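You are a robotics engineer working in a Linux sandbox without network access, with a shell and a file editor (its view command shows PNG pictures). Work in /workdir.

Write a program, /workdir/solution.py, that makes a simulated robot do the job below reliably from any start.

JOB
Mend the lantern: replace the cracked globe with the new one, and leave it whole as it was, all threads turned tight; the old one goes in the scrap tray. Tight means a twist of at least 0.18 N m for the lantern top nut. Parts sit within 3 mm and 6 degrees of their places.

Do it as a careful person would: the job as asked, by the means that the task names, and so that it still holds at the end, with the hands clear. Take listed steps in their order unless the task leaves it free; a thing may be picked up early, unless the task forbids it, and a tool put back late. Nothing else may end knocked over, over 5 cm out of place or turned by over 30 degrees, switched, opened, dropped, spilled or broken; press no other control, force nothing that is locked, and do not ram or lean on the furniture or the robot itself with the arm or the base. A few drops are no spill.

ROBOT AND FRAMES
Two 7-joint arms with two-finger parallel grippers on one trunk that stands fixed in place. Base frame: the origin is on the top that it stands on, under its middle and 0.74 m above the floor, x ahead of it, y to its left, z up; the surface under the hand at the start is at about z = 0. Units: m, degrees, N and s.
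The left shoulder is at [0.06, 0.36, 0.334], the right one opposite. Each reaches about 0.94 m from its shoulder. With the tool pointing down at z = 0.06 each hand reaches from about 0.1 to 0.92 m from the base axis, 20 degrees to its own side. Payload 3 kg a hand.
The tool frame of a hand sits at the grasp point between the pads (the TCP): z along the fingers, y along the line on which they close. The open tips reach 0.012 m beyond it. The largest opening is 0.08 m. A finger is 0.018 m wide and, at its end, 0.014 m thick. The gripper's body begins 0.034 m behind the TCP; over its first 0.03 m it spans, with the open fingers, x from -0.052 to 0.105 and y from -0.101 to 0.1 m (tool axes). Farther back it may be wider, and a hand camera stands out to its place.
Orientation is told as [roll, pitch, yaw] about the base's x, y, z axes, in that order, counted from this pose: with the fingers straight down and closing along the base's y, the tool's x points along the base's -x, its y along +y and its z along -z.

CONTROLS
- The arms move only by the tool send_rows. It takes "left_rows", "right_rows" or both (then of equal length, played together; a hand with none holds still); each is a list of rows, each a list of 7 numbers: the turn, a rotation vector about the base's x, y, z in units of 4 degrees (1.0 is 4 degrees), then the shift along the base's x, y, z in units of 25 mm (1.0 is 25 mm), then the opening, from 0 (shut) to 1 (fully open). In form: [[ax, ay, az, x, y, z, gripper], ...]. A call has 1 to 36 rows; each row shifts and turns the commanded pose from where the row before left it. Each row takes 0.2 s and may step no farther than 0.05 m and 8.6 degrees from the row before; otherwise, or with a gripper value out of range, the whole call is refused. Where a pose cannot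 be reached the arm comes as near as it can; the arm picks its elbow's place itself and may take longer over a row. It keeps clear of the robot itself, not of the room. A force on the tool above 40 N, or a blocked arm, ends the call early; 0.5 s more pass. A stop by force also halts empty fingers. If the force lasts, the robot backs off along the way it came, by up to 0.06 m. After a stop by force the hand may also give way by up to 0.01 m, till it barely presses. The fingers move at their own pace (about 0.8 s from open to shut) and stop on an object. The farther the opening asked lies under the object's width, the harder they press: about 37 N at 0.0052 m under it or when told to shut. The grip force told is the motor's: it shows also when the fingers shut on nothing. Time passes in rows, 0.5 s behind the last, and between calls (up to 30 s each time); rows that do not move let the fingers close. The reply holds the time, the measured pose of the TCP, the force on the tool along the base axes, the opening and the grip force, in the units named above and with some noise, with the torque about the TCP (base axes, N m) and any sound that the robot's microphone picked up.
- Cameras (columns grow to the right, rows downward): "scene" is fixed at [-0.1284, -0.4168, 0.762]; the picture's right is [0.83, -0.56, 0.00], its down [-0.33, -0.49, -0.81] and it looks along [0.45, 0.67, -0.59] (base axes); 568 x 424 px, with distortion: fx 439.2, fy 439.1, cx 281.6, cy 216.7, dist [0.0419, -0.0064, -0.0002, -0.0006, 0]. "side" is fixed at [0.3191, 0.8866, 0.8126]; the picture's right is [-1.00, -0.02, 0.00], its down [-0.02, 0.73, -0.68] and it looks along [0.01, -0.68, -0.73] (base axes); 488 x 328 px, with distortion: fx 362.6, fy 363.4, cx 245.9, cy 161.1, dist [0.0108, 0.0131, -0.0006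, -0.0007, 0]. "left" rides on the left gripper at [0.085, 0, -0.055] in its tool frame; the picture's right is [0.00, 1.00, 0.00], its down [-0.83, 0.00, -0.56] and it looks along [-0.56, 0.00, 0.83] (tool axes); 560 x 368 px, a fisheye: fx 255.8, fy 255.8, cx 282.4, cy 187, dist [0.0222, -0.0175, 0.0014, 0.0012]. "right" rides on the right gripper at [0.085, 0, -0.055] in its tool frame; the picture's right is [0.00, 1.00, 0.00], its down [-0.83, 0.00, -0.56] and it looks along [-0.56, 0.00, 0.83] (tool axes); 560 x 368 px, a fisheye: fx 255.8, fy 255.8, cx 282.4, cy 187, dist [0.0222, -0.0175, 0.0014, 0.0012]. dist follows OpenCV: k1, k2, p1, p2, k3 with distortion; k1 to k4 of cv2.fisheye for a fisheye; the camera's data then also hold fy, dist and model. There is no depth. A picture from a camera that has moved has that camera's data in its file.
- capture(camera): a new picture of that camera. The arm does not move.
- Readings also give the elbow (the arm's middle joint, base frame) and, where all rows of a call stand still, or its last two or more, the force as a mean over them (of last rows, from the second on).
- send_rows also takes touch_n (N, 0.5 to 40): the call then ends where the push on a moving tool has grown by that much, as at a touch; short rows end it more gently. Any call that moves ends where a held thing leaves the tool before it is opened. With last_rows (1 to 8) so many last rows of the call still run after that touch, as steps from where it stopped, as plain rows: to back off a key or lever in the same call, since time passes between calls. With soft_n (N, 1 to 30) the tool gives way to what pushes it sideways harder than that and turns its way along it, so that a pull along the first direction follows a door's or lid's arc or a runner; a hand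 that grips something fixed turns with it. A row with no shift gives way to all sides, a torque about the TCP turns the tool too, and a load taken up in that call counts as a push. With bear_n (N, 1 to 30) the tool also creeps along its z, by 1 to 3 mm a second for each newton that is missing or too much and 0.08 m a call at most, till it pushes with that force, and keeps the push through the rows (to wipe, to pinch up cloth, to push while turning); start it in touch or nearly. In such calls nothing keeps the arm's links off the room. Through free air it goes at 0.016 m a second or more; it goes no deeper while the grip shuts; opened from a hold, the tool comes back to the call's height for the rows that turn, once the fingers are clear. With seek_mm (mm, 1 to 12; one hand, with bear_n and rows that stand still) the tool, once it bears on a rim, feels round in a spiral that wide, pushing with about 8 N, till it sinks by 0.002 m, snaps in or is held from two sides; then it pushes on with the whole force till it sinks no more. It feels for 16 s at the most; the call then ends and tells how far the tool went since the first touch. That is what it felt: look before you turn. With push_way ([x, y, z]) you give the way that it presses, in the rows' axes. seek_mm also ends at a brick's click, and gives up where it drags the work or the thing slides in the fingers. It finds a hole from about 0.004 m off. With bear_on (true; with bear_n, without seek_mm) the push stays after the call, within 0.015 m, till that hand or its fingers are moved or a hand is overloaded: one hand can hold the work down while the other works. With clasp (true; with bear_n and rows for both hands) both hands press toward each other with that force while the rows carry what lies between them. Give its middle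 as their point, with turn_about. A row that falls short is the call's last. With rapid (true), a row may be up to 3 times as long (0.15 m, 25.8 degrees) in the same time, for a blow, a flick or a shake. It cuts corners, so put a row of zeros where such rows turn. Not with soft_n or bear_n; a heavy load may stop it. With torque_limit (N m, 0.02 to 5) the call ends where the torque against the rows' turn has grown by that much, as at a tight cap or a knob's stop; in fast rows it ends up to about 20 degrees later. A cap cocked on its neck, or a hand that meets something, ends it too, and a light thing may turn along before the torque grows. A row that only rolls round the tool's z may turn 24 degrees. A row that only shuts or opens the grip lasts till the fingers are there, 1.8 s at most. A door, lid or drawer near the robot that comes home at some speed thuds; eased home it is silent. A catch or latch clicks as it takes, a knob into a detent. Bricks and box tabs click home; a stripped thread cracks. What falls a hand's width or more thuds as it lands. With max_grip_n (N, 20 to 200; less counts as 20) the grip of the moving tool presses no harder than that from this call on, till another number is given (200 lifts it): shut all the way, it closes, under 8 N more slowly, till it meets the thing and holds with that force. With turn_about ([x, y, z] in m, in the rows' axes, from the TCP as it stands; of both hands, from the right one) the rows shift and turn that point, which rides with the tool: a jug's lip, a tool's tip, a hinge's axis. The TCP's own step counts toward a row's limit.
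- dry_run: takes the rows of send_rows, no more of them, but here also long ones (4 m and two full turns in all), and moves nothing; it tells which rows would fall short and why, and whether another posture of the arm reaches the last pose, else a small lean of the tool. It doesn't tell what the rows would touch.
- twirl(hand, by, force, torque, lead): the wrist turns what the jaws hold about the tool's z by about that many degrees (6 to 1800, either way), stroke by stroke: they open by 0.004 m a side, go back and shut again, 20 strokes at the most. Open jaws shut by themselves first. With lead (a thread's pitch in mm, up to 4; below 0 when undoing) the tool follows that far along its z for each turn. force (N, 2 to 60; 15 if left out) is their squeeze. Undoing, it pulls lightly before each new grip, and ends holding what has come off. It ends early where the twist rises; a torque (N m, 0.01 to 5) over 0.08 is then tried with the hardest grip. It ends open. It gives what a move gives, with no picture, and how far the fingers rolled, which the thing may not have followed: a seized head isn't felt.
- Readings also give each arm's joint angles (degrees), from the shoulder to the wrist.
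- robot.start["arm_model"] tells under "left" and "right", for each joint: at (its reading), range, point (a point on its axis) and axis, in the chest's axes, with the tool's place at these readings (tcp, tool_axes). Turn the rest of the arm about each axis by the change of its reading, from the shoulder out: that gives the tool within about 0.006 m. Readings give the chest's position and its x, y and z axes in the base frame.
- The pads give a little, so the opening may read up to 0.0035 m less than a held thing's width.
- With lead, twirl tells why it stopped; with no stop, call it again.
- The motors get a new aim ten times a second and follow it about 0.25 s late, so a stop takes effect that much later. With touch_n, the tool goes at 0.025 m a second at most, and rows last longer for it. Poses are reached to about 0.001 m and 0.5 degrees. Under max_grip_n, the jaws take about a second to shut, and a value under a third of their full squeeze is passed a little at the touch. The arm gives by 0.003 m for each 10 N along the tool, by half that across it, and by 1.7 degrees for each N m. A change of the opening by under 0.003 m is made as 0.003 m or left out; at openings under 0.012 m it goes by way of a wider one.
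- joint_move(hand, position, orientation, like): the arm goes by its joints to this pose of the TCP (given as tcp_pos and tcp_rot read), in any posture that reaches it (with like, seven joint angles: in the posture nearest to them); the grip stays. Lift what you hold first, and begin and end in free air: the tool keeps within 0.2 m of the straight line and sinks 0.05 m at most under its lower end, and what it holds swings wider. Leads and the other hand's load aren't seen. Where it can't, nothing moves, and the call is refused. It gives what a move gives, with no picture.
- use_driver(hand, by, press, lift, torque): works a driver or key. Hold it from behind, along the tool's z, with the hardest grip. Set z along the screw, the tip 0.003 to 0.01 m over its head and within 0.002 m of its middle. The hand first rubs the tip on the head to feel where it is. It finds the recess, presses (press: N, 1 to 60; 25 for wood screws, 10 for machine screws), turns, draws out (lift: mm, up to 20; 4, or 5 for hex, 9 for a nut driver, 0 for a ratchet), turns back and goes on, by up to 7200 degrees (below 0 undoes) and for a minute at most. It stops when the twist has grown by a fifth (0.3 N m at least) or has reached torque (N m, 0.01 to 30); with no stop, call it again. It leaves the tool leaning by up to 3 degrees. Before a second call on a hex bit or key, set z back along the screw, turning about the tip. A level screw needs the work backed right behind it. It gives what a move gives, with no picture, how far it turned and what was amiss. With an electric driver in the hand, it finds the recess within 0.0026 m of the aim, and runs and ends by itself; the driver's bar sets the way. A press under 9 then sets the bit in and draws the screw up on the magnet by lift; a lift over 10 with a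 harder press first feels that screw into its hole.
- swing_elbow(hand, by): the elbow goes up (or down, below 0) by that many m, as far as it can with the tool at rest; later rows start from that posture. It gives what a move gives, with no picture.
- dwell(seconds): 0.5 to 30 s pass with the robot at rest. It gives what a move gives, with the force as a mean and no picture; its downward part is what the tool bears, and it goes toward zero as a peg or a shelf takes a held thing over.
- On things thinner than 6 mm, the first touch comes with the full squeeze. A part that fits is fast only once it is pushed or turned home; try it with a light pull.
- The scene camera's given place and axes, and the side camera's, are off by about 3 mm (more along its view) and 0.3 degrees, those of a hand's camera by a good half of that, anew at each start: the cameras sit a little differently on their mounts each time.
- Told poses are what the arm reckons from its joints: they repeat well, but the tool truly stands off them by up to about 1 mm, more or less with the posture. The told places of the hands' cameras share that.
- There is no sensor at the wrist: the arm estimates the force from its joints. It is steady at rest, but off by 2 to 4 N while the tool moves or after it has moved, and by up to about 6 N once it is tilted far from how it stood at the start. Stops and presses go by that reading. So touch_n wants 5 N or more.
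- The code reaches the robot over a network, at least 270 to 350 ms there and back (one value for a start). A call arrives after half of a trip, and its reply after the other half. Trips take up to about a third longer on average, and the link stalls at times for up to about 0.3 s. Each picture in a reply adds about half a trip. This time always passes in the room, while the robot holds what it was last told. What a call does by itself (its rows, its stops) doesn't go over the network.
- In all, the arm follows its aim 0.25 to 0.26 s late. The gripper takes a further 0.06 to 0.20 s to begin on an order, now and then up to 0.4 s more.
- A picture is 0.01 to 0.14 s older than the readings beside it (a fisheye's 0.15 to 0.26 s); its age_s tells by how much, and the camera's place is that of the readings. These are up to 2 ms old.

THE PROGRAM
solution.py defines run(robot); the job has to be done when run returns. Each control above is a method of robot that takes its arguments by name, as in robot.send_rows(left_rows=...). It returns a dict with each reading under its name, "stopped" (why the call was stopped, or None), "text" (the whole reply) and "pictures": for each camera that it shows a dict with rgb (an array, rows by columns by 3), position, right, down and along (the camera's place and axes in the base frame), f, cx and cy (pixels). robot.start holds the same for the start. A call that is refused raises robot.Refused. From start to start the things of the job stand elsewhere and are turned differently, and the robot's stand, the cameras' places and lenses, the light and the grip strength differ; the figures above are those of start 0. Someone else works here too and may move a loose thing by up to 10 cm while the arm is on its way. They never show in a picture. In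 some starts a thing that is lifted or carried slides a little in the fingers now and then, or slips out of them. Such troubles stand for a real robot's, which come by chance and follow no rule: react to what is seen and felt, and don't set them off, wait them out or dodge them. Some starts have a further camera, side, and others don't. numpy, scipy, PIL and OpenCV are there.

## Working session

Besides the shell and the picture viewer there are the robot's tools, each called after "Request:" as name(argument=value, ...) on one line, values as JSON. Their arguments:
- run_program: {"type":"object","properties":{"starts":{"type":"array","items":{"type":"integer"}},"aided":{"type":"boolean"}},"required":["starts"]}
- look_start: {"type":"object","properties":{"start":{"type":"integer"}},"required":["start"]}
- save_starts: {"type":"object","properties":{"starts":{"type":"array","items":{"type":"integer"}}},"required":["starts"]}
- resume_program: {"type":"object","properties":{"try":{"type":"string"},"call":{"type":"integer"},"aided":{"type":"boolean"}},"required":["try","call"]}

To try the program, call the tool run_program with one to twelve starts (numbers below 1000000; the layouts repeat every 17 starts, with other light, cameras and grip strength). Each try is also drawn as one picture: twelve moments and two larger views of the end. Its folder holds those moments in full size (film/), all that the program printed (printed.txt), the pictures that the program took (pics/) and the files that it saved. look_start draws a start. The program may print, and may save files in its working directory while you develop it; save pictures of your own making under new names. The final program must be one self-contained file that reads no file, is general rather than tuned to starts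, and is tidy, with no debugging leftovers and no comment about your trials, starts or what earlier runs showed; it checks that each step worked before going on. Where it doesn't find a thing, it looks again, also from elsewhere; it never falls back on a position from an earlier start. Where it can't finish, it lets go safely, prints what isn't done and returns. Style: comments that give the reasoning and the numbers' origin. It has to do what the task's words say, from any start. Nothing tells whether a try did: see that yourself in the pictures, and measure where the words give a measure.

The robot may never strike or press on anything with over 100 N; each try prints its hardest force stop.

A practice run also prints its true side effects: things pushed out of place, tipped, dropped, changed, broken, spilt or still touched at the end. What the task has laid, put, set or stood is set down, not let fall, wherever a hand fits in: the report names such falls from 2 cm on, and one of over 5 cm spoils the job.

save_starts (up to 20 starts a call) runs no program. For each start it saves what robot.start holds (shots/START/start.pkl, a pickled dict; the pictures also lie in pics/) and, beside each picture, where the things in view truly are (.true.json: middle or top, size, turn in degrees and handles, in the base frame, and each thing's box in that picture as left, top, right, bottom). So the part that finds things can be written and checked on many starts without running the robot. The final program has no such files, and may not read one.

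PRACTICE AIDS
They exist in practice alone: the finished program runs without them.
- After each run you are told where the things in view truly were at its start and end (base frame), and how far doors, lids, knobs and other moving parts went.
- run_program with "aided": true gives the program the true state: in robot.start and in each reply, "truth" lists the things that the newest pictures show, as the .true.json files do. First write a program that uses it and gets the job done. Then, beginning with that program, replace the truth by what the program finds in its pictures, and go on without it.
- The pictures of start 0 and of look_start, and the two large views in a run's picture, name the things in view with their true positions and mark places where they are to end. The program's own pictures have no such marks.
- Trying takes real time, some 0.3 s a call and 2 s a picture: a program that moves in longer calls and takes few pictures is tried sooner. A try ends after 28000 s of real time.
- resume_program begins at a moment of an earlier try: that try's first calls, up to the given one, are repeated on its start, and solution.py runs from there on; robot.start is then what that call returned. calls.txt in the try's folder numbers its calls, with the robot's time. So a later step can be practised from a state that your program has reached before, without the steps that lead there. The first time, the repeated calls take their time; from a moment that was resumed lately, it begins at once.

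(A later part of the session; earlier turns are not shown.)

```bash
cd /workdir && cat src/b_vision.py src/c_search.py
```

```text
class Mount:
    """How far a camera sits off its told place: a shift and a turn in its own axes."""

    def __init__(self):
        self.error = np.zeros(6)
        self.known = False


class View:
    """A picture with its camera; for a hand camera also the hand's (place, axes, opening)."""

    def __init__(self, picture, mount=None, hand=None):
        self.rgb = np.asarray(picture["rgb"], np.float32)
        self.told_place = np.array(picture["position"], float)
        told = np.column_stack([picture[k] for k in ("right", "down", "along")])
        self.told_axes = Rotation.from_matrix(told).as_matrix()
        self.focal = np.array([picture["f"], picture.get("fy", picture["f"])], float)
        self.centre = np.array([picture["cx"], picture["cy"]], float)
        self.dist = np.r_[np.array(picture.get("dist", ()), float), np.zeros(5)]
        self.fisheye = picture.get("model") == "fisheye"
        self.mount, self.hand = mount or Mount(), hand
        self.colours = None

    def pose(self, nudge=0.0):
        error = self.mount.error + nudge
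        return self.told_place + self.told_axes @ error[:3], self.told_axes @ turn(error[3:])

    def project(self, points, nudge=0.0):
        """Pixels of points in the base frame; far off the picture for those behind the camera."""
        place, axes = self.pose(nudge)
        x, y, z = np.moveaxis((points - place) @ axes, -1, 0)
        k = self.dist
        if self.fisheye:
            r = np.maximum(np.hypot(x, y), 1e-9)
            angle = np.minimum(np.arctan2(r, z), 1.5)
            a = angle * angle
            scale = angle * (1 + a * (k[0] + a * (k[1] + a * (k[2] + a * k[3])))) / r
            u, v = x * scale, y * scale
        else:
            z = np.maximum(z, 0.5 * np.hypot(x, y) + 1e-6)
            x, y = x / z, y / z
            a = x * x + y * y
            scale = 1 + a * (k[0] + a * (k[1] + a * k[4]))
            u = x * scale + 2 * k[2] * x * y + k[3] * (a + 2 * x * x)
            v = y * scale + k[2] * (a + 2 * y * y) + 2 * k[3] * x * y
        return np.stack([u, v], -1) * self.focal + self.centre

    def shows(self, pixels, border=3):
        """Which pixels lie in the picture (a fisheye's is black beyond 62 degrees)."""
        rows, columns = self.rgb.shape[:2]
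        u, v = pixels[..., 0], pixels[..., 1]
        inside = (u > border) & (u < columns - 1 - border) & (v > border) & (v < rows - 1 - border)
        if self.fisheye:
            inside &= np.linalg.norm(pixels - self.centre, axis=-1) < 0.5 * columns - 8 - border
        return inside

    def behind_hand(self, points):
        """Which points the hand itself hides or holds between its pads."""
        if self.hand is None:
            return np.zeros(points.shape[:-1], bool)
        tcp, axes, opening = self.hand
        eye = (self.pose()[0] - tcp) @ axes
        way = (points - tcp) @ axes - eye
        way = np.where(np.abs(way) < 1e-9, 1e-9, way)
        half = opening / 2
        boxes = [((-24 * MM, -0.11, -0.1), (24 * MM, 0.11, -32 * MM))]
        for side in (-1, 1):   # pad and shank of each finger, 1.5 mm too large all round
            boxes.append(((-10.5 * MM, side * (half - 1.5 * MM), -7 * MM),
                          (10.5 * MM, side * (half + 17 * MM), 13.5 * MM)))
            boxes.append(((-12 * MM, side * (half + 6 * MM), -34 * MM),
                          (12 * MM, side * (half + 30 * MM), -2 * MM)))
        hidden = np.zeros(points.shape[:-1], bool)
        for corners in boxes:
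            a, b = ((np.array(corner) - eye) / way for corner in corners)
            enter, leave = np.minimum(a, b).max(-1), np.maximum(a, b).min(-1)
            hidden |= (enter < leave) & (enter < 1) & (leave > 0)
        return hidden

    def visible(self, points, bodies=()):
        """Which points are in the picture and hidden neither by the hand nor by these bodies."""
        seen = self.shows(self.project(points)) & ~self.behind_hand(points)
        way = self.pose()[0] - points
        steps = (0.7 + 150 * np.linspace(0, 1, 60) ** 2) * MM
        sight = points[:, None] + steps[:, None] * way[:, None]
        for body in bodies:
            if not body.shape.clear:
                r, z = body.cylindrical(sight)
                seen &= ~((r < body.shape.radius_at(z) - 0.15 * MM) & (r > body.shape.bore)).any(1)
        return seen


def sample(image, pixels, how=cv2.INTER_LINEAR):
    """The image's values at an array of pixels."""
    flat = pixels.reshape(-1, 2).astype(np.float32)
    count = len(flat)
    flat = np.concatenate([flat, np.zeros((1000 - count % 1000, 2), np.float32)]).reshape(-1, 1000, 2)
    values = cv2.remap(image, flat, None, how, borderMode=cv2.BORDER_REPLICATE)
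    return values.reshape((-1,) + image.shape[2:])[:count].reshape(pixels.shape[:-1] + image.shape[2:])


def outline_points(view, body, bodies=(), spacing=3.0):
    """Points on the body's visible edges, about `spacing` pixels apart: their places, the
    edges' directions, and for pale lines their width in pixels (0 for plain edges)."""
    shape, axes = body.shape, axes_along(body.axis)
    eye = (view.pose()[0] - body.foot) @ axes
    per_metre = view.focal[0] / np.linalg.norm(eye - [0, 0, shape.height / 2])
    points, ways, widths = [], [], []
    circles = [(r, z, 0.0) for r, z in shape.rims] + [(r, z, 2.4 * MM * per_metre) for r, z in shape.lines]
    for r, z, width in circles:
        a = np.linspace(0, 2 * np.pi, int(np.clip(2 * np.pi * r * per_metre / spacing, 12, 120)), False)
        points.append(np.column_stack([r * np.cos(a), r * np.sin(a), np.full_like(a, z)]))
        ways.append(np.column_stack([-np.sin(a), np.cos(a), 0 * a]))
        widths.append(np.full_like(a, width))
    aside = np.hypot(eye[0], eye[1])
    for r, low, high in shape.walls:
        if aside > 1.5 * r:
            length = (high - low) * per_metre * aside / np.linalg.norm(eye - [0, 0, high])
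            z = np.linspace(low, high, int(np.clip(length / spacing, 2, 40)))
            for a in np.arctan2(eye[1], eye[0]) + np.arccos(r / aside) * np.array([-1, 1]):
                points.append(np.column_stack([0 * z + r * np.cos(a), 0 * z + r * np.sin(a), z]))
                ways.append(np.tile(UP, (len(z), 1)))
                widths.append(0 * z)
    points = body.foot + np.concatenate(points) @ axes.T
    seen = view.visible(points, [body, *bodies])
    return points[seen], (np.concatenate(ways) @ axes.T)[seen], np.concatenate(widths)[seen]


def find_edges(view, points, ways, widths, reach):
    """Search across each expected edge, `reach` pixels to either side.

    Gives the pixels found, the directions searched in, and the contrast there (grey levels).
    """
    pixels = view.project(points)
    along = view.project(points + 0.1 * MM * ways) - pixels
    along /= np.maximum(np.linalg.norm(along, axis=1, keepdims=True), 1e-9)
    across = along[:, ::-1] * [-1, 1]
    step = 0.5
    offsets = np.arange(-reach - 6, reach + 6.1, step)
    line = pixels[:, None] + offsets[:, None] * across[:, None]
    profile = sum(sample(view.rgb, line + s * along[:, None], cv2.INTER_CUBIC) for s in (-1, 0, 1)) / 3
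    # Both filters are scaled so that a sharp step or line gives about its own contrast.
    response = 4 * np.linalg.norm(ndimage.gaussian_filter1d(profile, 0.7 / step, 1, order=1), axis=2)
    for width in np.unique(widths[widths > 0]):
        sigma = max(0.9, 0.45 * width) / step
        ridge = -ndimage.gaussian_filter1d(profile[widths == width] @ [0.5, 0.4, 0.1], sigma, 1, order=2)
        response[widths == width] = 3 * sigma ** 2 * np.maximum(ridge, 0)
    peaks = np.zeros_like(response)
    inner = response[:, 1:-1]
    peaks[:, 1:-1] = inner * ((inner >= response[:, :-2]) & (inner > response[:, 2:]))
    # A near edge is preferred to a stronger one farther off.
    worth = np.sqrt(peaks) * np.exp(-(offsets / reach) ** 2) * (np.abs(offsets) <= reach)
    best = np.clip(worth.argmax(1), 1, len(offsets) - 2)
    index = np.arange(len(points))
    before, top, after = (response[index, best + i] for i in (-1, 0, 1))
    between = np.clip(0.5 * (before - after) / np.minimum(before - 2 * top + after, -1e-6), -0.5, 0.5)
    found = pixels + (offsets[best] + step * between)[:, None] * across
    return found, across, top * (worth[index, best] > 0)


class Fit:
    """What a fit gave: the bodies, the share of their visible edges found in place, how many
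    edge points there were, and the pose's standard deviations."""

    def __init__(self, bodies, share, count, spread):
        self.bodies, self.body = bodies, bodies[0]
        self.share, self.count, self.spread = share, count, spread

    def sure(self, share=0.55):
        return self.share > share and self.count > 30


def fit(views, bodies, slack, frame=np.eye(3), others=(), reaches=(8, 4, 2.5, 2), mount=None):
    """Move the bodies, as one, until their edges lie on those in the views.

    slack: how far they may shift along (m) and turn about (radians) the frame's axes, as
    standard deviations. With a mount given, the camera's error is solved for as well.
    """
    # The task gives the mount's error as about 1.6 mm (more along the view) and 0.17 degrees.
    camera_slack = [2 * MM, 2 * MM, 3 * MM, 0.004, 0.004, 0.004] if mount else [0] * 6
    slack = np.r_[slack, camera_slack].astype(float)
    free = np.flatnonzero(slack > 0)
    pivot = bodies[0].middle
    total = np.r_[np.zeros(6), mount.error if mount else np.zeros(6)]

    def moved(points, change):
        return pivot + frame @ change[:3] + (points - pivot) @ turn(frame @ change[3:6]).T

    for reach in reaches:
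        edges = []
        for view in views:
            parts = [outline_points(view, body, [*bodies, *others]) for body in bodies]
            points, ways, widths = (np.concatenate(x) for x in zip(*parts))
            if len(points):
                edges.append((view, points, *find_edges(view, points, ways, widths, reach)))
        if not edges:
            return Fit(bodies, 0.0, 0, slack)

        def misses(change):
            return np.concatenate([((view.project(moved(points, change), change[6:]) - found) * across).sum(1)
                                   for view, points, found, across, _ in edges])

        contrast = np.concatenate([edge[4] for edge in edges])
        trust = np.clip((contrast - 3) / 9, 0, 1)   # grain alone gives some 3 grey levels
        change = np.zeros(12)
        miss = misses(change)
        slopes = np.column_stack([(misses(1e-5 * np.eye(12)[i]) - miss) / 1e-5 for i in free])
        for scale in reach * np.array([0.8, 0.5, 0.35, 0.25, 0.25]):
            # Neighbouring points err alike, so each counts as good to 0.7 px only.
            weight = trust / (1 + ((miss + slopes @ change[free]) / scale) ** 2) ** 2 / 0.7 ** 2
            normal = slopes.T @ (weight[:, None] * slopes) + np.diag(slack[free] ** -2.0)
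            change[free] = -np.linalg.solve(normal, slopes.T @ (weight * miss) + total[free] / slack[free] ** 2)
        miss = miss + slopes @ change[free]
        bodies = [Body(b.shape, moved(b.foot, change), turn(frame @ change[3:6]) @ b.axis) for b in bodies]
        pivot = bodies[0].middle
        total += change
        if mount:
            mount.error = total[6:].copy()
    spread = np.zeros(12)
    spread[free] = np.sqrt(np.diag(np.linalg.inv(normal)))
    return Fit(bodies, np.mean((np.abs(miss) < 0.8) & (contrast > 6)), len(miss), spread)


def best_fit(views, bodies, slack, shifts, **options):
    """An edge can settle on its neighbour's, so the fit is begun from several places, until
    one finds 70 % of the edges (a right fit finds 60 to 95 %, a wrong one under 40 %)."""
    best = None
    for shift in shifts:
        found = fit(views, [body.shifted(shift) for body in bodies], slack, **options)
        if best is None or found.share > best.share:
            best = found
        if best.share > 0.7:
            break
    return best
def ramp(value, start, end):
    """0 at start, 1 at end, linear between."""
    return np.clip((value - start) / (end - start), 0, 1).astype(np.float32)


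def colours(view):
    """Maps (0 to 1) of what each pixel looks like.

    Colours are taken as log(red/green) and log(blue/green) against the blue table in the same
    picture, which cancels shade, exposure and colour cast. The table scatters by about 0.03;
    teal lies near (-0.4, -0.15), yellow near (0.35, -1), grey near (0.2, -0.15), the sooty
    globe near (0.4, -0.35) and glass seen through both walls near (0.07, -0.1).
    """
    if view.colours is None:
        logs = np.log(cv2.GaussianBlur(view.rgb, (0, 0), 1.0) + 4)
        red, blue, bright = logs[..., 0] - logs[..., 1], logs[..., 2] - logs[..., 1], logs[..., 1]
        top = np.stack(np.meshgrid(np.arange(0.1, 0.8, 0.01), np.arange(-0.5, 0.5, 0.01), [0.0]), -1)
        pixels = view.project(top.reshape(-1, 3))
        u, v = pixels[view.shows(pixels)].astype(int).T
        usual = np.column_stack([red[v, u], blue[v, u], bright[v, u]])
        usual = usual[(usual[:, 1] - usual[:, 0] > 0.15) & (usual[:, 0] > -0.45) & (usual[:, 1] > 0.02)]
        table = np.median(usual, 0) if len(usual) > 30 else (-0.2, 0.15, 4.8)
        red, blue, bright = red - table[0], blue - table[1], bright - table[2]
        # A pale line: bright against both sides, in whichever direction it runs.
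        grey = np.log(view.rgb @ np.float32([0.5, 0.4, 0.1]) + 4)
        xx, yy, xy = (ndimage.gaussian_filter(grey, 1.2, order=o) for o in ((0, 2), (2, 0), (1, 1)))
        ridge = np.hypot((xx - yy) / 2, xy) - (xx + yy) / 2
        bluish = ramp(red, 0.14, 0.10) * ramp(red, -0.16, -0.12) * ramp(bright, -0.9, -0.6)
        view.colours = {
            "table": bluish * ramp(np.abs(blue - 0.025), 0.10, 0.07) * ramp(red, 0.09, 0.06),
            "teal": ramp(red, -0.08, -0.16) * ramp(blue, -0.02, -0.07),
            "yellow": ramp(blue, -0.4, -0.55) * ramp(red, 0.05, 0.15) * ramp(red + 0.5 * blue, 0.25, 0.1),
            "grey": ramp(red, 0.08, 0.13) * ramp(red, 0.38, 0.3) * ramp(blue, -0.36, -0.28),
            "soot": ramp(red, 0.1, 0.2) * ramp(blue, -0.08, -0.15) * ramp(bright, 0.1, -0.15),
            "glass": bluish * ramp(blue, -0.03, -0.06) * ramp(bright, -0.1, 0.05),
            "line": ramp(ridge, 0.004, 0.016) * cv2.erode(bluish, np.ones((3, 3))),
        }
    return view.colours


class Plan:
    """A square grid on the table, for looking at pictures as if from straight above."""

    def __init__(self, centre=(0.4, 0.0), half=0.65, cell=2.5 * MM):
        steps = np.arange(-half, half + cell / 2, cell)
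        self.cell = cell
        self.xy = np.stack(np.meshgrid(centre[0] + steps, centre[1] + steps, indexing="ij"), -1)

    def points(self, height):
        return np.concatenate([self.xy, np.full_like(self.xy[..., :1], height)], -1)

    def lay_out(self, view, cue, height):
        """The cue as it lies on the level plane at this height, and where that plane shows."""
        pixels = view.project(self.points(height))
        shown = view.shows(pixels)
        return sample(colours(view)[cue], pixels) * shown, shown.astype(np.float32)

    def ring_mean(self, image, inner, outer):
        """For each cell, the image's mean between two radii round it."""
        steps = np.arange(-int(outer / self.cell) - 1, int(outer / self.cell) + 2) * self.cell
        radius = np.hypot(*np.meshgrid(steps, steps))
        kernel = ramp(radius, outer + self.cell / 2, outer - self.cell / 2)
        if inner > 0:
            kernel *= ramp(radius, inner - self.cell / 2, inner + self.cell / 2)
        return cv2.filter2D(image, -1, kernel / kernel.sum(), borderType=cv2.BORDER_CONSTANT)

    def score(self, views, pattern):
        """How well each cell matches a pattern of (cue, height, inner, outer radius, weight).

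        The better half of the views that show a cell count, so a thing may be hidden in some.
        """
        scores = []
        for view in views:
            total, laid = 0.0, {}
            for cue, height, inner, outer, weight in pattern:
                if (cue, height) not in laid:
                    laid[cue, height] = self.lay_out(view, cue, height)
                total = total + weight * self.ring_mean(laid[cue, height][0], inner, outer)
            shown = np.min([shown for _, shown in laid.values()], 0)
            scores.append(np.where(shown > 0, total, -9.0))
        scores = -np.sort(-np.array(scores), 0)
        counted = np.maximum(((scores > -9).sum(0) + 1) // 2, 1)
        return np.take_along_axis(np.cumsum(scores, 0), counted[None] - 1, 0)[0] / counted

    def peaks(self, score, least, most=4):
        """The best places as (score, point on the table), at least 25 mm apart."""
        score, found = score.copy(), []
        while len(found) < most and score.max() > least:
            cell = np.unravel_index(score.argmax(), score.shape)
            found.append((score[cell], np.r_[self.xy[cell], 0.0]))
            score[np.linalg.norm(self.xy - self.xy[cell], axis=-1) < 25 * MM] = -9
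        return found


def find_tray(views):
    """The middle of the scrap tray (yellow, 150 x 130 mm, its rim 30 mm high), or None. At the
    rim's height every view shows it whole, with some outer wall added on the near side; what
    most views agree on is the rim's rectangle."""
    plan = Plan()
    laid = [plan.lay_out(view, "yellow", 0.03) for view in views]
    agreed = sum(image for image, _ in laid) > 0.55 * np.maximum(sum(shown for _, shown in laid), 1)
    labels, count = ndimage.label(ndimage.binary_fill_holes(ndimage.binary_opening(agreed, iterations=2)))
    best, least = None, 0.05
    for label in range(1, count + 1):
        (x, y), sides, _ = cv2.minAreaRect(plan.xy[labels == label].astype(np.float32))
        misfit = abs(max(sides) - 0.15) + abs(min(sides) - 0.13)
        if misfit < least:
            best, least = np.array([x, y, 0.0]), misfit
    return best


class Room:
    """Where the space over the table is free, by carving: whatever a camera sees the bare
    table through is empty, and the rest, up to TALLEST, counts as solid."""

    CELL = 0.0125
    TALLEST = 0.28   # the leaflet, the tallest thing on the table, is 0.265 m high

    def __init__(self):
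        self.corner = np.array([-0.2, -0.75, 2 * MM])
        shape = (96, 121, 32)
        self.points = self.corner + self.CELL * np.stack(np.indices(shape), -1)
        self.solid = self.points[..., 2] < self.TALLEST
        self.gaps = None

    def carve(self, view):
        table = cv2.erode(colours(view)["table"], np.ones((3, 3)))
        points = self.points[self.solid]
        pixels = view.project(points)
        empty = view.shows(pixels) & (sample(table, pixels) > 0.8)
        empty[empty] = ~view.behind_hand(points[empty])
        self.solid[self.solid] = ~empty
        self.gaps = None

    def forget(self, middle, radius):
        """Clear the column over a thing that is kept track of by itself."""
        self.solid[np.linalg.norm(self.points[..., :2] - middle[:2], axis=-1) < radius] = False
        self.gaps = None

    def gap(self, points):
        """The distance from these points to anything solid."""
        if self.gaps is None:
            # Things stand on the table and overhang their foot by 45 degrees and 50 mm at
            # most (a plant's leaves); what floats beyond is only space that no picture covered.
            standing = self.solid & ndimage.binary_dilation(self.solid[..., 0], iterations=4)[..., None]
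            for layer in range(1, standing.shape[2]):
                standing[..., layer] &= ndimage.binary_dilation(standing[..., layer - 1], np.ones((3, 3)))
            self.gaps = (ndimage.distance_transform_edt(~standing) - 0.5) * self.CELL
        cells = np.moveaxis((points - self.corner) / self.CELL, -1, 0)
        above = np.maximum(points[..., 2] - self.points[0, 0, -1, 2], 0)
        return ndimage.map_coordinates(self.gaps, cells, order=1, mode="nearest") + above
```

```bash
cd /workdir && cat src/d_arm.py src/e_bench.py
```

```text
class Unfinished(Exception):
    """A step did not work."""


class NoWay(Unfinished):
    """The arm cannot get there without coming too near something."""


class Hopeless(Exception):
    """Trying again would not help."""


def hand_spheres(opening):
    """The hand and flange as spheres (x, y, z, radius in the tool's frame): the task's
    figures, filled in from pictures of one hand taken with the other."""
    half = opening / 2 / MM
    spheres = [(-40, 0, -50, 20), (-40, 0, -75, 20), (90, 0, -60, 26), (55, 0, -75, 15),   # cameras
               (0, 0, -120, 48), (0, 0, -160, 50), (0, 65, -150, 38), (0, 0, -210, 55), (0, 0, -255, 55)]
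    spheres += [(0, y, -55, 23) for y in range(-80, 81, 20)] + [(0, y, -80, 31) for y in range(-72, 73, 36)]
    for side in (-1, 1):
        spheres += [(0, side * (half + 7), 3, 9), (0, side * (half + 17), -18, 12)]
    return np.array(spheres, float) * MM


class Arm:
    """One arm: its readings, its kinematics and its moves. A pose is (place, axes)."""

    def __init__(self, robot, readings, side):
        self.robot, self.readings, self.side = robot, readings, side
        self.mount = Mount()
        self.asked = 0.08   # the opening last asked for
        self.aim = self.pose   # the commanded pose, which each row moves on from
        self.sunk = 0.0   # how far under that the hand is commanded in order to press
        model = readings["arm_model"][side]
        chest, axes = np.array(readings["chest position"]), np.array(readings["chest axes"]).T
        self.rest, self.limits = np.radians(model["at"]), np.radians(model["range"])
        self.pivots = chest + np.array(model["point"]) @ axes.T
        self.hinges = np.array([unit(axes @ axis) for axis in np.array(model["axis"])])
        self.rest_tcp = chest + axes @ model["tcp"]
        self.rest_axes = Rotation.from_matrix(axes @ np.array(model["tool_axes"]).T).as_matrix()
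        self.shoulder = self.pivots[1]
        # The two arms' joints count in mirrored senses. "Twist" is the hand's heading against
        # the arm's own; the last joint allows some 165 degrees to either side of mid_twist.
        self.sense = np.sign(self.hinges[0, 2])
        self.mid_twist = -self.sense * np.degrees(self.limits[6].mean())

    def reading(self, name):
        return np.array(self.readings[f"{self.side}_{name}"], float)

    @property
    def tcp(self):
        return self.reading("tcp_pos")

    @property
    def axes(self):
        return Rotation.from_euler("xyz", self.reading("tcp_rot"), degrees=True).as_matrix() @ FINGERS_DOWN

    @property
    def pose(self):
        return self.tcp, self.axes

    @property
    def opening(self):
        return float(self.reading("grip_width"))

    @property
    def joints(self):
        return np.radians(self.reading("joint angles"))

    def bearing(self, place):
        return heading_of(place - self.shoulder)

    def twist(self, place, axes):
        """A pose's twist; of its two values near the last joint's ends, the hand's own if it is there."""
        twist = heading_of(axes[:, 1]) - 90 - self.bearing(place)
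        here = degrees_between(axes[:, 1], self.axes[:, 1]) < 3
        near = self.mid_twist + here * 0.5 * (-self.sense * np.degrees(self.joints[6]) - self.mid_twist)
        return (twist - near + 180) % 360 - 180 + near

    def forward(self, joints):
        """The TCP, its axes, and each joint's point and axis at these joint angles."""
        axes, shift = np.eye(3), np.zeros(3)
        pivots, hinges = np.empty((7, 3)), np.empty((7, 3))
        for i in range(7):
            pivots[i], hinges[i] = axes @ self.pivots[i] + shift, axes @ self.hinges[i]
            axes = axes @ turn(self.hinges[i] * (joints[i] - self.rest[i]))
            shift = pivots[i] - axes @ self.pivots[i]
        return axes @ self.rest_tcp + shift, axes @ self.rest_axes, pivots, hinges

    def inverse(self, place, axes, joints=None):
        """Joint angles for a pose, by damped steps from the given ones or from elbow up, and
        the least room left to a joint's end in degrees (-1 if the pose is not reached)."""
        if joints is None:
            joints = np.radians([self.sense * self.bearing(place), 15, 0, 110, 0, 55,
                                 -self.sense * self.twist(place, axes)])
        for _ in range(25):
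            tcp, reached, pivots, hinges = self.forward(joints)
            miss = np.r_[place - tcp, 0.3 * turn_between(reached, axes)]
            if np.linalg.norm(miss) < MM:
                return joints, np.degrees(np.abs(self.limits - joints[:, None]).min())
            jacobian = np.vstack([np.cross(hinges, tcp - pivots).T, 0.3 * hinges.T])
            step = jacobian.T @ np.linalg.solve(jacobian @ jacobian.T + 2e-4 * np.eye(6), miss)
            joints = np.clip(joints + step * min(1, 0.4 / np.abs(step).max()), *self.limits.T)
        return joints, -1.0

    def link_spheres(self, joints, whole=False):
        """The wrist and forearm, or the whole arm, as spheres, by the links' width in pictures."""
        _, _, pivots, _ = self.forward(joints)
        shoulder, elbow, wrist = pivots[1], pivots[3], pivots[5]
        middles = list(np.linspace(wrist, elbow, 5))
        if whole:
            middles += [*np.linspace(elbow, shoulder, 5), *np.linspace(shoulder, shoulder * [1, 1, 0.4], 5)]
        return np.column_stack([middles, np.full(len(middles), 0.08)])

    def call(self, control, **arguments):
        reply = getattr(self.robot, control)(**arguments)
        self.readings.update({k: v for k, v in reply.items() if k.startswith(("left_", "right_"))})
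        self.aim = self.pose
        return reply

    def look(self):
        picture = self.robot.capture(camera=self.side)["pictures"][self.side]
        return View(picture, self.mount, (self.tcp, self.axes, self.opening))

    def way(self, poses, step=0.035, swing=8.0):
        """Poses in steps of at most `step` m and `swing` degrees along straight lines through
        the given ones. The hand turns about the vertical the way its last joint allows."""
        way = [poses[0]]
        for (a, from_axes), (b, to_axes) in zip(poses, poses[1:]):
            veer = (self.bearing(b) - self.bearing(a) + 180) % 360 - 180
            spin = np.radians(self.twist(b, to_axes) - self.twist(a, from_axes) + veer) * UP
            if degrees_between(from_axes[:, 0], to_axes[:, 0]) + degrees_between(from_axes[:, 1], to_axes[:, 1]) < 20:
                spin = 0 * UP
            tip = turn_between(from_axes, turn(-spin) @ to_axes)
            count = int(np.ceil(max(np.linalg.norm(b - a) / step, 1e-3,
                                    np.degrees(np.linalg.norm(spin) + np.linalg.norm(tip)) / swing)))
            way += [(a + share * (b - a), turn(share * spin) @ turn(share * tip) @ from_axes)
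                    for share in np.arange(1, count + 1) / count]
        return way

    def rows(self, way):
        return [[float(x) for x in (*np.degrees(turn_between(r, s)) / 4, *(b - a) / 0.025, self.asked / 0.08)]
                for (a, r), (b, s) in zip(way, way[1:])]

    def still(self, count):
        return [[0.0] * 6 + [self.asked / 0.08]] * count

    def send(self, rows, **options):
        """Play rows, 36 to a call; gives why they were stopped, or None."""
        for first in range(0, len(rows), 36):
            part, (place, axes) = rows[first:first + 36], self.aim
            reply = self.call("send_rows", **{f"{self.side}_rows": part}, **options)
            if reply["stopped"] or "out of reach" in reply["text"]:
                self.sunk = 0.0   # a stop makes the measured pose the commanded one
                return reply["stopped"] or "out of reach"
            for row in np.array(part):
                place, axes = place + 0.025 * row[3:6], turn(np.radians(4 * row[:3])) @ axes
            # The hand lands some 0.3 mm to any side of the commanded pose, anew with each
            # move, so a reading corrects the reckoning only in part.
            if np.linalg.norm(self.tcp - place) < 3 * MM:
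                self.aim = place + 0.2 * (self.tcp - place), turn(0.2 * turn_between(axes, self.axes)) @ axes
        return None

    def can_follow(self, way):
        """Whether the robot, which also keeps clear of itself, would get all along this way."""
        every = int(np.ceil(len(way) / 35))
        rows = self.rows(way[:-1:every] + way[-1:])
        return "fall short" not in self.robot.dry_run(**{f"{self.side}_rows": rows})["text"]

    def move(self, place=None, axes=None, step=0.035, swing=8.0, **options):
        goal = (self.aim[0] if place is None else place, self.aim[1] if axes is None else axes)
        return self.send(self.rows(self.way([self.aim, goal], step, swing)), **options)

    def grip(self, opening, force=None):
        self.asked = float(np.clip(opening, 0, 0.08))
        self.send(self.still(1), **({"max_grip_n": force} if force else {}))

    def press(self, force):
        """Bear straight down with about this force, or with 0 stop doing so. The arm is a spring
        of 0.3 mm per N, and the pads give another millimetre."""
        depth = (0.3 * force + 1) * MM * (force > 0)
        count = int(np.ceil(abs(depth - self.sunk) / (3 * MM)))
        rows = [[0, 0, 0, 0, 0, (self.sunk - depth) / max(count, 1) / 0.025, self.asked / 0.08]] * count
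        aim, self.sunk = self.aim, depth
        stopped = self.send(rows)
        if not stopped:
            self.aim = aim
        return stopped

    def roll(self, degrees, rise=0.0):
        """Turn the hand about the vertical, anticlockwise from above, and raise it meanwhile."""
        count = int(np.ceil(abs(degrees) / 8))
        return self.send([[0, 0, degrees / count / 4, 0, 0, rise / count / 0.025, self.asked / 0.08]] * count)

    def change_posture(self, joints):
        """Go to these joint angles through free air; gives whether the robot could."""
        place, axes, _, _ = self.forward(joints)
        angles = Rotation.from_matrix(axes @ FINGERS_DOWN).as_euler("xyz", degrees=True)
        try:
            return not self.call("joint_move", hand=self.side, position=place.tolist(), orientation=angles.tolist(),
                                 like=np.degrees(joints).tolist())["stopped"]
        except self.robot.Refused:
            return False

    def raise_elbow(self):
        """Moves draw the elbow sideways, little by little; the plans count on it being up."""
        _, _, pivots, _ = self.forward(self.joints)
        sideways = unit(np.cross(pivots[5] - self.shoulder, UP))
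        if abs((pivots[3] - self.shoulder) @ sideways) > 0.05:
            self.call("swing_elbow", hand=self.side, by=0.2)
class Bench:
    """What stands where, and how the working arm gets about without touching it."""

    def __init__(self, robot):
        readings = dict(robot.start)
        self.robot = robot
        self.arm, self.other = Arm(robot, readings, "left"), Arm(robot, readings, "right")
        self.room = Room()
        self.things = {}      # name: Body, of everything that is not in the hand
        self.stack = []       # the names of the parts on the lantern, bottom to top
        self.missing = None   # the name of a thing that is not where it was
        self.held = None      # the name of the part in the hand
        self.in_hand = None   # its Body in the tool's frame
        self.held_width = 0.0

    @property
    def load(self):
        return self.in_hand.carried_to(*self.arm.pose)

    def bodies(self, *but):
        return [body for name, body in self.things.items() if name not in but]

    def clearance(self, poses, joints, opening, ignore=()):
        """The least gap that the hand, its load and the forearm keep to anything else."""
        hand = hand_spheres(opening)
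        if self.held:
            hull = self.in_hand.hull()
            hand = np.vstack([hand, np.column_stack([hull, np.zeros(len(hull))])])
        spheres = np.vstack([np.column_stack([place + hand[:, :3] @ axes.T, hand[:, 3]]) for place, axes in poses]
                            + [self.arm.link_spheres(angles) for angles in joints])
        middles, radii = spheres[:, :3], spheres[:, 3]
        others = self.other.link_spheres(self.other.joints, whole=True)
        gaps = [self.room.gap(middles),
                # The robot itself keeps its arms some 20 mm apart.
                (np.linalg.norm(middles[:, None] - others[:, :3], axis=-1) - others[:, 3] - 0.02).min(1),
                np.where(radii > 12.5 * MM, middles[:, 2], 1.0)]   # only the fingers may go down to the table
        gaps += [body.gap(middles) for body in self.bodies(*ignore)]
        return (np.min(gaps, 0) - radii).min()

    def rate(self, pose, rise, opening, ignore=()):
        """How well the hand can come straight down to a pose from `rise` above it, from 0 to 2:
        by the room left in the joints (full marks at 25 degrees) and round the hand (at 40 mm).
        Below 0 if it will not do."""
        poses = [(pose[0] + share * rise * UP, pose[1]) for share in (0, 0.4, 1)]
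        joints, margin = [None], 25.0
        for place, axes in poses:
            angles, room = self.arm.inverse(place, axes, joints[-1])
            joints.append(angles)
            margin = min(margin, room)
            if margin < 4:
                return -1.0
        gap = self.clearance(poses, joints[1:], opening, ignore)
        return margin / 25 + min(gap / 0.04, 1) if gap > 3 * MM else -1.0

    def headings(self, place):
        """The headings that the last joint allows the hand at a place, 15 degrees apart."""
        return self.arm.bearing(place) + self.arm.mid_twist + np.arange(-135, 136, 15)

    def routes(self, place, axes):
        """Ways to a pose, each as (up, across, down): across at the lowest height that keeps 20 mm
        from everything. Later ones go by a handy midway point, or lean their ups and downs
        away from the other arm, whose shoulder overhangs its foot."""
        arm = self.arm
        start, start_axes = arm.aim
        midway = arm.shoulder + 0.45 * unit((start + place - 2 * arm.shoulder) * [1, 1, 0])
        midway_axes = turn(np.radians(arm.bearing(midway) + arm.mid_twist + 90 - heading_of(axes[:, 1])) * UP) @ axes

        def over(point, height, lean):
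            away = (point - self.other.shoulder) * [1, 1, 0]
            return point + (height - point[2]) * (UP + lean * unit(away) * (np.linalg.norm(away) < 0.35))

        def gap(way):
            return self.clearance(way, [arm.inverse(*pose)[0] for pose in way[::3]], arm.opening)

        for lean, detour in [(0, False), (0.4, False), (0, True), (0.4, True), (1, False), (1, True)]:
            for height in np.arange(max(start[2], place[2]), 0.52, 0.025):
                ends = [(over(start, height, lean), start_axes), (over(place, height, lean), axes)]
                across = arm.way([ends[0], *[(np.r_[midway[:2], height], midway_axes)] * detour, ends[1]])
                if gap(across) > 0.02:
                    up, down = arm.way([arm.aim, ends[0]]), arm.way([ends[1], (place, axes)])
                    # Next to a thing there is little room to begin with; it only must not get less.
                    if all(gap(leg) > min(gap(end) - MM, 5 * MM) for leg, end in ((up, up[:1]), (down, down[-1:]))):
                        yield up, across, down
                    break

    def go(self, place, axes, onward=None):
        """Go to a pose through free air, and make sure that the arm can go on from there to the
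        place `onward`. Gives False, with the hand somewhere in free air, if it cannot.

        The elbow drifts on a long way, so the way is tried out and gone piece by piece."""
        arm = self.arm
        for up, across, down in self.routes(place, axes):
            pieces = [up] + [across[first:first + 19] for first in range(0, len(across) - 1, 18)] + [down]
            if not arm.can_follow(up + pieces[1][1:]):
                continue
            for piece in pieces:
                if piece is not up:
                    arm.raise_elbow()
                way = [arm.aim] + piece[1:]
                beyond = arm.way([way[-1], (onward, axes)])[1:] if piece is down and onward is not None else []
                moves = np.abs(np.array(arm.rows(way))[:, :6]).max() > 0.03
                if (moves or beyond) and piece is not up and not arm.can_follow(way + beyond):
                    return False
                if moves:
                    self.check(arm.send(arm.rows(way)))
            return True
        return False

    def hover(self, poses, rise, opening, ignore=()):
        """Bring the hand to `rise` above the best of these poses, and give that pose. Less
        turning counts as a little better."""
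        arm = self.arm
        worths = [self.rate(pose, rise, opening, ignore) for pose in poses]
        ranked = sorted((abs(arm.twist(*poses[i]) - arm.twist(*arm.aim)) / 900 - worth, i)
                        for i, worth in enumerate(worths) if worth > 0)
        for _, i in ranked[:6]:
            place, axes = poses[i]
            if self.go(place + rise * UP, axes, onward=place):
                return place, axes
        raise NoWay(f"the {arm.side} hand finds no clear way to {np.round(poses[0][0], 2)}")

    def check(self, stopped, touch=False):
        """After a move: the load must still be held, and only an expected touch may have stopped it."""
        if self.held and ("left the tool" in (stopped or "") or self.arm.opening < self.held_width - 5 * MM):
            name, self.held = self.held, None
            self.things[name] = Body(PARTS[name].shape, self.load.middle * [1, 1, 0])
            self.missing = name
            raise Unfinished(f"the {name} slipped out of the fingers")
        if stopped and not (touch and "force" in stopped):
            raise Unfinished(f"the hand was stopped: {stopped}")

    def move(self, place=None, axes=None, **options):
        self.check(self.arm.move(place, axes, **options))

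    def rise(self, height, step=0.01):
        self.move(self.arm.aim[0] + height * UP, step=step)

    def free_spots(self, radius, near):
        """Bare places on the table for a thing of this radius, the handiest first."""
        spots = Plan(near, 0.5, 0.02).points(0.0).reshape(-1, 3)
        low, high = (np.min([self.room.gap(points)] + [body.gap(points) for body in self.bodies()], 0)
                     for points in (spots + 8 * MM * UP, spots + 0.12 * UP))
        reach, apart = (np.linalg.norm((spots - arm.shoulder)[:, :2], axis=1) for arm in (self.arm, self.other))
        # The open fingers want some 60 mm beside the thing, the palm and camera 160 mm round it,
        # and the wrist 300 mm from the other arm; the arm is at ease 0.42 to 0.62 m from its shoulder.
        cramped = np.maximum([0.06 + radius - low, 0.16 - high, 0.3 - apart, abs(reach - 0.52) - 0.1], 0).sum(0)
        cost = np.where(low > radius + 0.025, np.linalg.norm(spots - near, axis=1) + 4 * cramped, np.inf)
        for _ in range(12):
            if np.isfinite(cost.min()):
                spot = spots[cost.argmin()]
                cost[np.linalg.norm(spots - spot, axis=1) < 0.05] = np.inf
                yield spot

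    def station(self, bearing, distance, height=0.38):
        """A pose high over the table with the camera looking down: so far from the shoulder, in
        a direction counted from straight ahead towards the other arm."""
        heading = self.arm.sense * bearing
        return self.arm.shoulder * [1, 1, 0] + distance * level(heading) + height * UP, tool_axes(heading, 27)

    def change_arms(self):
        """Put the working arm away and take the other. Stretched up and back to its own side,
        an arm takes the least room from the other one."""
        self.go(*self.station(-15, 0.42, 0.42))
        if self.arm.tcp[2] < 0.35 or not any(self.arm.change_posture(np.radians([back, 20, 0, 30, 0, 130, 0]))
                                             for back in (-120, -90, -60)):
            raise NoWay(f"the {self.arm.side} arm cannot make way")
        self.arm, self.other = self.other, self.arm
        if self.arm.tcp[2] > 0.55 and not self.arm.change_posture(self.arm.inverse(*self.station(0, 0.45, 0.45))[0]):
            raise NoWay(f"the {self.arm.side} arm cannot come back")
```

```bash
cd /workdir && cat src/f_sight.py dev/f_job_old.py
```

```text
RESTING = [0.01, 0.01, 0.6 * MM, 0, 0, 0]   # a fit's slack for a thing on its support; z for the arm's own error
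ROLLING = [0.01, 0.01, 0.6 * MM, 0, 0, 0.25]   # for a tube on its side, which may also point anywhere
ASKEW = [3 * MM, 3 * MM, 4 * MM, 0.06, 0.06, 0]   # for a part that may not be down in its seat
AROUND = [0 * UP] + [5 * MM * level(heading) for heading in (0, 90, 180, 270)]

# What each thing looks like from above, as (cue, height, inner and outer radius, weight).
LOOKS = {
    "base": [("teal", 0.04, 0.04, 0.055, 1.0), ("teal", 0.03, 0.07, 0.08, -0.5)],
    "nut": [("yellow", 0.012, 0, 0.011, 1.0), ("yellow", 0.012, 0.025, 0.035, -1.0)],
    "hood": [("teal", 0.006, 0.008, 0.04, 1.0), ("teal", 0.006, 0.05, 0.06, -1.0)],
    "ring": [("grey", 0.021, 0.005, 0.02, 1.0), ("grey", 0.012, 0.04, 0.05, -1.0)],
    "old globe": [("soot", 0.035, 0, 0.026, 1.0), ("soot", 0.035, 0.06, 0.07, -1.0)],
    "new globe": [("line", 0.07, 0.0255, 0.028, 1.0), ("line", 0.07, 0, 0.021, -0.7),
                  ("line", 0.07, 0.033, 0.04, -0.5)],
    "lying globe": [("glass", 0.028, 0, 0.026, 1.0), ("glass", 0.028, 0.05, 0.06, -1.0)],
}
# Where to look from, as (bearing, distance): the first four cover the middle of the table.
STATIONS = [(30, 0.51), (50, 0.4), (62, 0.6), (47, 0.67), (0, 0.4), (0, 0.65), (28, 0.76), (-30, 0.45), (80, 0.42)]


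class Lookout(Bench):
    """Finding things, and keeping track of them."""

    def look(self):
        view = self.arm.look()
        self.room.carve(view)
        return view

    def in_the_way(self, *but):
        return self.bodies(*but) + ([self.load] if self.held else [])

    @property
    def lantern(self):
        return self.things["base"].foot

    def lantern_parts(self):
        """What a fit of the lantern goes by: not the nut, whose height varies, nor a globe, which has play."""
        return ["base"] + [name for name in self.stack if name in ("ring", "hood")]

    def shift_lantern(self, foot):
        shift = foot - self.lantern
        for name in ["base", *self.stack]:
            self.things[name] = self.things[name].shifted(shift)

    def seat_of(self, name):
        return self.lantern + PARTS[name].seat * UP

    def survey(self):
        """Look the table over with both hands' cameras, and find the lantern, the tray and the new globe."""
        for picture in self.robot.start["pictures"].values():
            if picture.get("model") != "fisheye":
                self.room.carve(View(picture))
        self.go(*self.station(-15, 0.42, 0.42))
        views = [self.look()]
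        self.change_arms()
        self.stack = ["old globe", *MENDED[1:]]
        self.things["base"] = Body(BASE, 0 * UP)
        self.things.update({name: Body(PARTS[name].shape, self.seat_of(name)) for name in self.stack})
        stations = self.tour([self.station(*station) for station in STATIONS])
        views += [view for _, view in zip(range(4), stations)]
        for name in ("base", "tray", "new globe"):
            while not self.spot(name, views):
                views.append(next(stations, None))
                if views[-1] is None:
                    raise Hopeless(f"the {name} is nowhere to be seen")
            body = self.things[name]
            self.room.forget(body.middle, body.shape.radius + 0.02)

    def tour(self, poses):
        """Pictures from those of these poses that the hand can get to."""
        for pose in poses:
            if self.rate(pose, 0, self.arm.opening) > 0 and self.go(*pose):
                yield self.look()

    def search(self):
        """Find the missing thing: from three sides over where it last was, then from all stations."""
        name, views = self.missing, []
        over = self.things[name].middle * [1, 1, 0] + 0.3 * UP
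        near = [(over, tool_axes(self.arm.bearing(over) + self.arm.mid_twist + twist)) for twist in (0, 110, -110)]
        for view in self.tour(near + [self.station(*station) for station in STATIONS]):
            views.append(view)
            if len(views) > 1 and self.spot(name, views[-4:]):
                self.missing = None
                return
        raise Hopeless(f"the {name} is nowhere to be seen")

    def spot(self, name, views):
        """Look for a thing all over the table: by its colours, then by its edges. Gives whether it was found."""
        if name == "tray":
            middle = find_tray(views)
            if middle is not None:
                self.things[name] = Body(TRAY, middle)
            return middle is not None
        plan, guesses = Plan(), []

        def places(look):
            return [place for _, place in plan.peaks(plan.score(views, LOOKS[look]), 0.3)]

        if name == "base":
            parts = [self.things[part] for part in self.lantern_parts()]
            guesses = [([body.shifted(place - self.lantern) for body in parts], RESTING) for place in places(name)]
        else:
            shape = PARTS[name].shape
            guesses = [([Body(shape, place)], RESTING[:2] + [2 * MM, 0, 0, 0]) for place in places(name)]
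            if "globe" in name:
                shape = LYING_GLOBE if shape.clear else shape
                guesses += [([Body(shape, place + shape.radius * UP - shape.height / 2 * axis, axis)], ROLLING)
                            for place in places("lying globe" if shape.clear else name)
                            for axis in map(level, range(0, 180 if shape.clear else 360, 30))]
            below = [part for part in self.stack if part != name]
            if name == ([part for part in MENDED if PARTS[part].seat > max([0] + [PARTS[b].seat for b in below])] + [0])[0] or name == "old globe" and not below:
                guesses.append(([Body(PARTS[name].shape, self.seat_of(name))], ASKEW))
        others = self.in_the_way(name, *(["base", *self.stack] if name == "base" else []))
        fits = [fit(views, bodies, slack, others=others, reaches=(12, 8, 4, 2.5, 2)) for bodies, slack in guesses]
        found = max(fits, key=lambda one: one.share * (one.count > 30), default=None)
        if found is None or not found.sure(0.45):
            return False
        if name == "base":
            self.shift_lantern(found.body.foot)
        else:
            self.things[name] = found.body
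            self.stack = below + [name] * bool(found.body.middle[2] > 0.08)
        return True

    def lose(self, name):
        self.missing = name
        raise Unfinished(f"the {name} is not where it was")

    def sight_lantern(self, view):
        names = self.lantern_parts()
        found = best_fit([view], [self.things[name].shifted(-self.lantern[2] * UP) for name in names], RESTING, AROUND,
                         others=self.in_the_way(*names), reaches=(12, 6, 3, 2))
        if not found.sure():
            self.lose("base")
        self.shift_lantern(found.body.foot)

    def sight(self, name, view, slack=RESTING):
        """Fit a part anew, near where it should be."""
        body = self.things[name]
        found = best_fit([view], [body], ROLLING if body.lying else slack, AROUND,
                         others=self.in_the_way(name), reaches=(12, 6, 3, 2))
        if not found.sure():
            self.lose(name)
        self.things[name] = found.body
        return found.body

    def calibrate(self):
        """Find how the working hand's camera truly sits. Seen from all sides and at a slant, the
        lantern only stands in one and the same place if the camera's error is allowed for."""
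        arm = self.arm
        views = list(self.tour([(self.lantern + height * UP, tool_axes(arm.bearing(self.lantern) + arm.mid_twist + twist, slant))
                                for height, twist, slant in [(0.29, 0, 0), (0.245, -115, 0), (0.25, -45, 35), (0.24, -25, 0),
                                                             (0.24, 65, 0), (0.24, 135, 0), (0.25, 95, 30)]]))
        if len(views) < 4:
            raise NoWay("the hand cannot get round the lantern")
        names = self.lantern_parts()
        found = fit(views, [self.things[name] for name in names], RESTING, others=self.in_the_way(*names),
                    reaches=(12, 8, 4, 2.5, 2, 2), mount=arm.mount)
        if not found.sure():
            arm.mount.error = np.zeros(6)
            self.lose("base")
        arm.mount.known = True
        self.shift_lantern(found.body.foot)
RESTING = [0.01, 0.01, 0, 0, 0, 0]   # a fit's slack for a thing on its support: it can only shift
LANTERN_LOOK = [("teal", 0.168, 0.022, 0.04, 0.5), ("yellow", 0.2, 0, 0.011, 0.3),
                ("teal", 0.04, 0.045, 0.055, 0.2), ("teal", 0.168, 0.05, 0.06, -0.1)]
STANDING_GLOBE_LOOK = [("line", 0.07, 0.0255, 0.028, 1.0), ("line", 0.07, 0, 0.021, -0.7),
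                       ("line", 0.07, 0.033, 0.04, -0.5)]
LYING_GLOBE_LOOK = [("glass", 0.028, 0, 0.026, 1.0), ("glass", 0.028, 0.05, 0.06, -1.0)]


class Job(Bench):
    def survey(self):
        for picture in self.robot.start["pictures"].values():
            if picture.get("model") != "fisheye":
                self.room.carve(View(picture))
        views = []
        self.arm, self.other = self.other, self.arm
        self.move(np.array([0.42, 0.45, 0.42]), tool_axes(15, 25))
        views.append(self.look())
        self.change_arms()
        for place, heading, slant in [((0.5, -0.1, 0.38), 30, 30), ((0.27, -0.02, 0.38), 45, 30),
                                      ((0.3, 0.2, 0.38), 50, 30), ((0.5, 0.14, 0.38), 45, 20)]:
            self.arm.raise_elbow()
            self.arm.move(np.array(place), tool_axes(heading, slant))
            views.append(self.look())
        plan = Plan()
        lantern = plan.peaks(plan.score(views, LANTERN_LOOK), 0.65, 1)
        tray = find_tray(views)
        globe = plan.peaks(plan.score(views, STANDING_GLOBE_LOOK), 0.4, 1)
        if not (lantern and tray and globe):
            raise Unfinished("not found")
        self.stack = ["old globe", "ring", "hood", "nut"]
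        self.set_lantern(lantern[0][1])
        self.things["tray"] = Body(TRAY, tray[0])
        self.things["new globe"] = Body(NEW_GLOBE, globe[0][1])
        for body in self.bodies():
            self.room.forget(body.foot, body.shape.radius + 0.025)

    @property
    def lantern(self):
        return self.things["base"].foot

    def set_lantern(self, place):
        place = place * [1, 1, 0]
        self.things["base"] = Body(BASE, place)
        for name in self.stack:
            self.things[name] = Body(PARTS[name].shape, place + PARTS[name].seat * UP)

    def calibrate(self):
        arm, views = self.arm, []
        for height, twist, slant in [(0.29, 45, 0), (0.245, -70, 0), (0.25, 0, 35), (0.24, 20, 0), (0.24, 110, 0),
                                     (0.24, 190, 0), (0.25, 140, 30)]:
            pose = self.lantern + height * UP, tool_axes(arm.bearing(self.lantern) + twist, slant)
            if self.rate([pose], 0.08) > 0 and self.go(*pose):
                views.append(self.look())
        top = [self.things["hood"], self.things["nut"]]
        found = fit(views, top, [0.01, 0.01, 0.001, 0, 0, 0], reaches=(12, 8, 4, 2.5, 2, 2), mount=arm.mount)
        if found.share < 0.5 or len(views) < 4:
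            raise Unfinished("calibration")
        self.set_lantern(found.body.foot)

    def sight_lantern(self, view):
        bodies = [self.things[name] for name in ["base"] + self.stack[1:]]
        others = self.bodies("base", *self.stack[1:]) + ([self.in_hand.carried_to(*self.arm.pose)] if self.held else [])
        found = fit([view], bodies, RESTING, others=others, reaches=(12, 6, 3, 2))
        if found.share > 0.45:
            self.set_lantern(found.body.foot)

    def fit_in_hand(self, view, body):
        pose = self.arm.pose
        found = fit([view], [body.carried_to(*pose)], [4 * MM, 0.7 * MM, 4 * MM, 0.01, 0.05, 0.01], frame=pose[1],
                    others=self.bodies(), reaches=(12, 8, 4, 2.5, 2))
        return found.body.seen_from(*pose), found.share

    def close_on(self, name):
        arm, part = self.arm, PARTS[name]
        arm.grip(0, part.force)
        if abs(arm.opening - part.width + MM) > 3 * MM:
            raise Unfinished(f"the fingers missed the {name}")

    def take_up(self, name):
        view = self.look()
        body = self.things.pop(name)
        body = fit([view], [body], RESTING, others=self.bodies()).body
        if name in self.stack:
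            self.stack.remove(name)
        self.held, self.in_hand = name, body.seen_from(*self.arm.pose)
        self.as_seen = self.fit_in_hand(view, self.in_hand)[0]

    def reach_for(self, name, twists=None, slants=None):
        arm, part = self.arm, PARTS[name]
        on_lantern = name in self.stack
        opening = min(part.width + 0.026, 0.08)
        ignore = ["base", *self.stack] if on_lantern else [name]
        grip = self.things[name].at(part.grip)
        rise = max(0.05, ROD_TOP + 0.035 - grip[2]) if on_lantern else 0.05
        arm.asked = opening
        axes = self.hover(grip, slants or [part.slant], rise, opening, ignore, twists)
        self.slant = round(degrees_between(-axes[:, 2], UP)) * np.sign(axes[2, 0])
        view = self.look()
        if on_lantern:
            self.sight_lantern(view)
        found = fit([view], [self.things[name]], RESTING, others=self.bodies(name), reaches=(16, 8, 4, 2.5, 2))
        if found.share < 0.35:
            raise Unfinished(f"the {name} is not there")
        self.things[name] = found.body
        grip = found.body.at(part.grip)
        self.move(grip + rise * UP)
        self.move(grip, step=0.005, touch_n=8)

    def pick(self, name, slants=None):
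        on_lantern = name in self.stack
        self.reach_for(name, slants=slants)
        self.close_on(name)
        self.take_up(name)
        foot = self.in_hand.carried_to(*self.arm.pose).foot
        self.move(self.arm.aim[0] + (ROD_TOP + 0.012 - foot[2] if on_lantern else 0.03) * UP, step=0.006)

    def bring(self, foot, rise, ignore=(), twists=None):
        """Hold the load upright, `rise` above the place for its foot; gives the pose for setting it there."""
        arm, part = self.arm, PARTS[self.held]
        axes = self.hover(foot + part.grip * UP, [self.slant], rise, arm.opening, ignore, twists)
        view = self.look()
        seen, share = self.fit_in_hand(view, self.as_seen)
        self.in_hand = Body(part.shape, self.in_hand.foot + seen.foot - self.as_seen.foot,
                            self.in_hand.axis + seen.axis - self.as_seen.axis) if 0 else self.in_hand
        if "base" in ignore:
            self.sight_lantern(view)
            foot = self.lantern + part.seat * UP
        axes = turn(np.cross(axes @ self.in_hand.axis, UP)) @ axes
        place = foot - axes @ self.in_hand.foot
        self.move(place + rise * UP, axes)
        return place

    def lower(self, place):
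        """Down until the load touches; gives how far above the place that was."""
        arm = self.arm
        stopped = arm.move(place - 5 * MM * UP, step=0.002, touch_n=6)
        return arm.tcp[2] - place[2]

    def let_go(self, rise=0.05):
        arm, name = self.arm, self.held
        body = self.in_hand.carried_to(*arm.pose)
        arm.grip(PARTS[name].width + 0.024)
        self.held = None
        self.things[name] = body
        self.move(arm.aim[0] + rise * UP, step=0.01)

    def set_down(self, foot, ignore=()):
        name = self.held
        place = self.bring(foot, 0.03, ignore)
        self.lower(place)
        self.let_go()
        self.things[name] = Body(PARTS[name].shape, foot)

    def put_aside(self):
        for spot in self.free_spots(PARTS[self.held].shape.radius, self.lantern):
            try:
                return self.set_down(spot)
            except NoWay:
                continue
        raise NoWay("no room on the table")

    def roll(self, degrees, step, **options):
        count = int(np.ceil(abs(degrees) / step))
        return self.arm.send([[0, 0, degrees / count / 4, 0, 0, 0, self.arm.asked / 0.08]] * count, **options)

    def undo_nut(self):
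        arm = self.arm
        self.reach_for("nut", twists=np.arange(-60, 61, 15))
        self.close_on("nut")
        axes = arm.aim[1]
        self.roll(60, 4, bear_n=20)
        arm.grip(0.04)
        self.move(arm.aim[0] + 0.02 * UP)
        axes = tool_axes(heading_of(-axes[:, 0]))
        for turns in range(0, 12, 2):
            self.move(self.lantern + (0.2005 + 0.9 * MM * min(turns, 7)) * UP, axes, step=0.005)
            reply = arm.call("twirl", hand=arm.side, by=-720, force=20, lead=-1.0)
            if reply["stopped"] and "come off" in reply["stopped"]:
                break
        else:
            raise Unfinished("the nut does not come off")
        self.close_on("nut")
        self.things["nut"] = Body(NUT, arm.tcp - PARTS["nut"].grip * UP)
        self.take_up("nut")
        self.move(arm.aim[0] + 0.02 * UP, step=0.004)

    def seat(self):
        name = self.held
        part = PARTS[name]
        place = self.bring(self.lantern + part.seat * UP, ROD_TOP + 0.022 - part.seat, ["base", *self.stack])
        high = self.lower(place)
        return place, high

    def pick_new_globe(self):
        try:
            self.pick("new globe")
        except NoWay:
            self.pick("new globe", [0, 15, 30, -15])
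            self.put_aside()
            self.pick("new globe")
```

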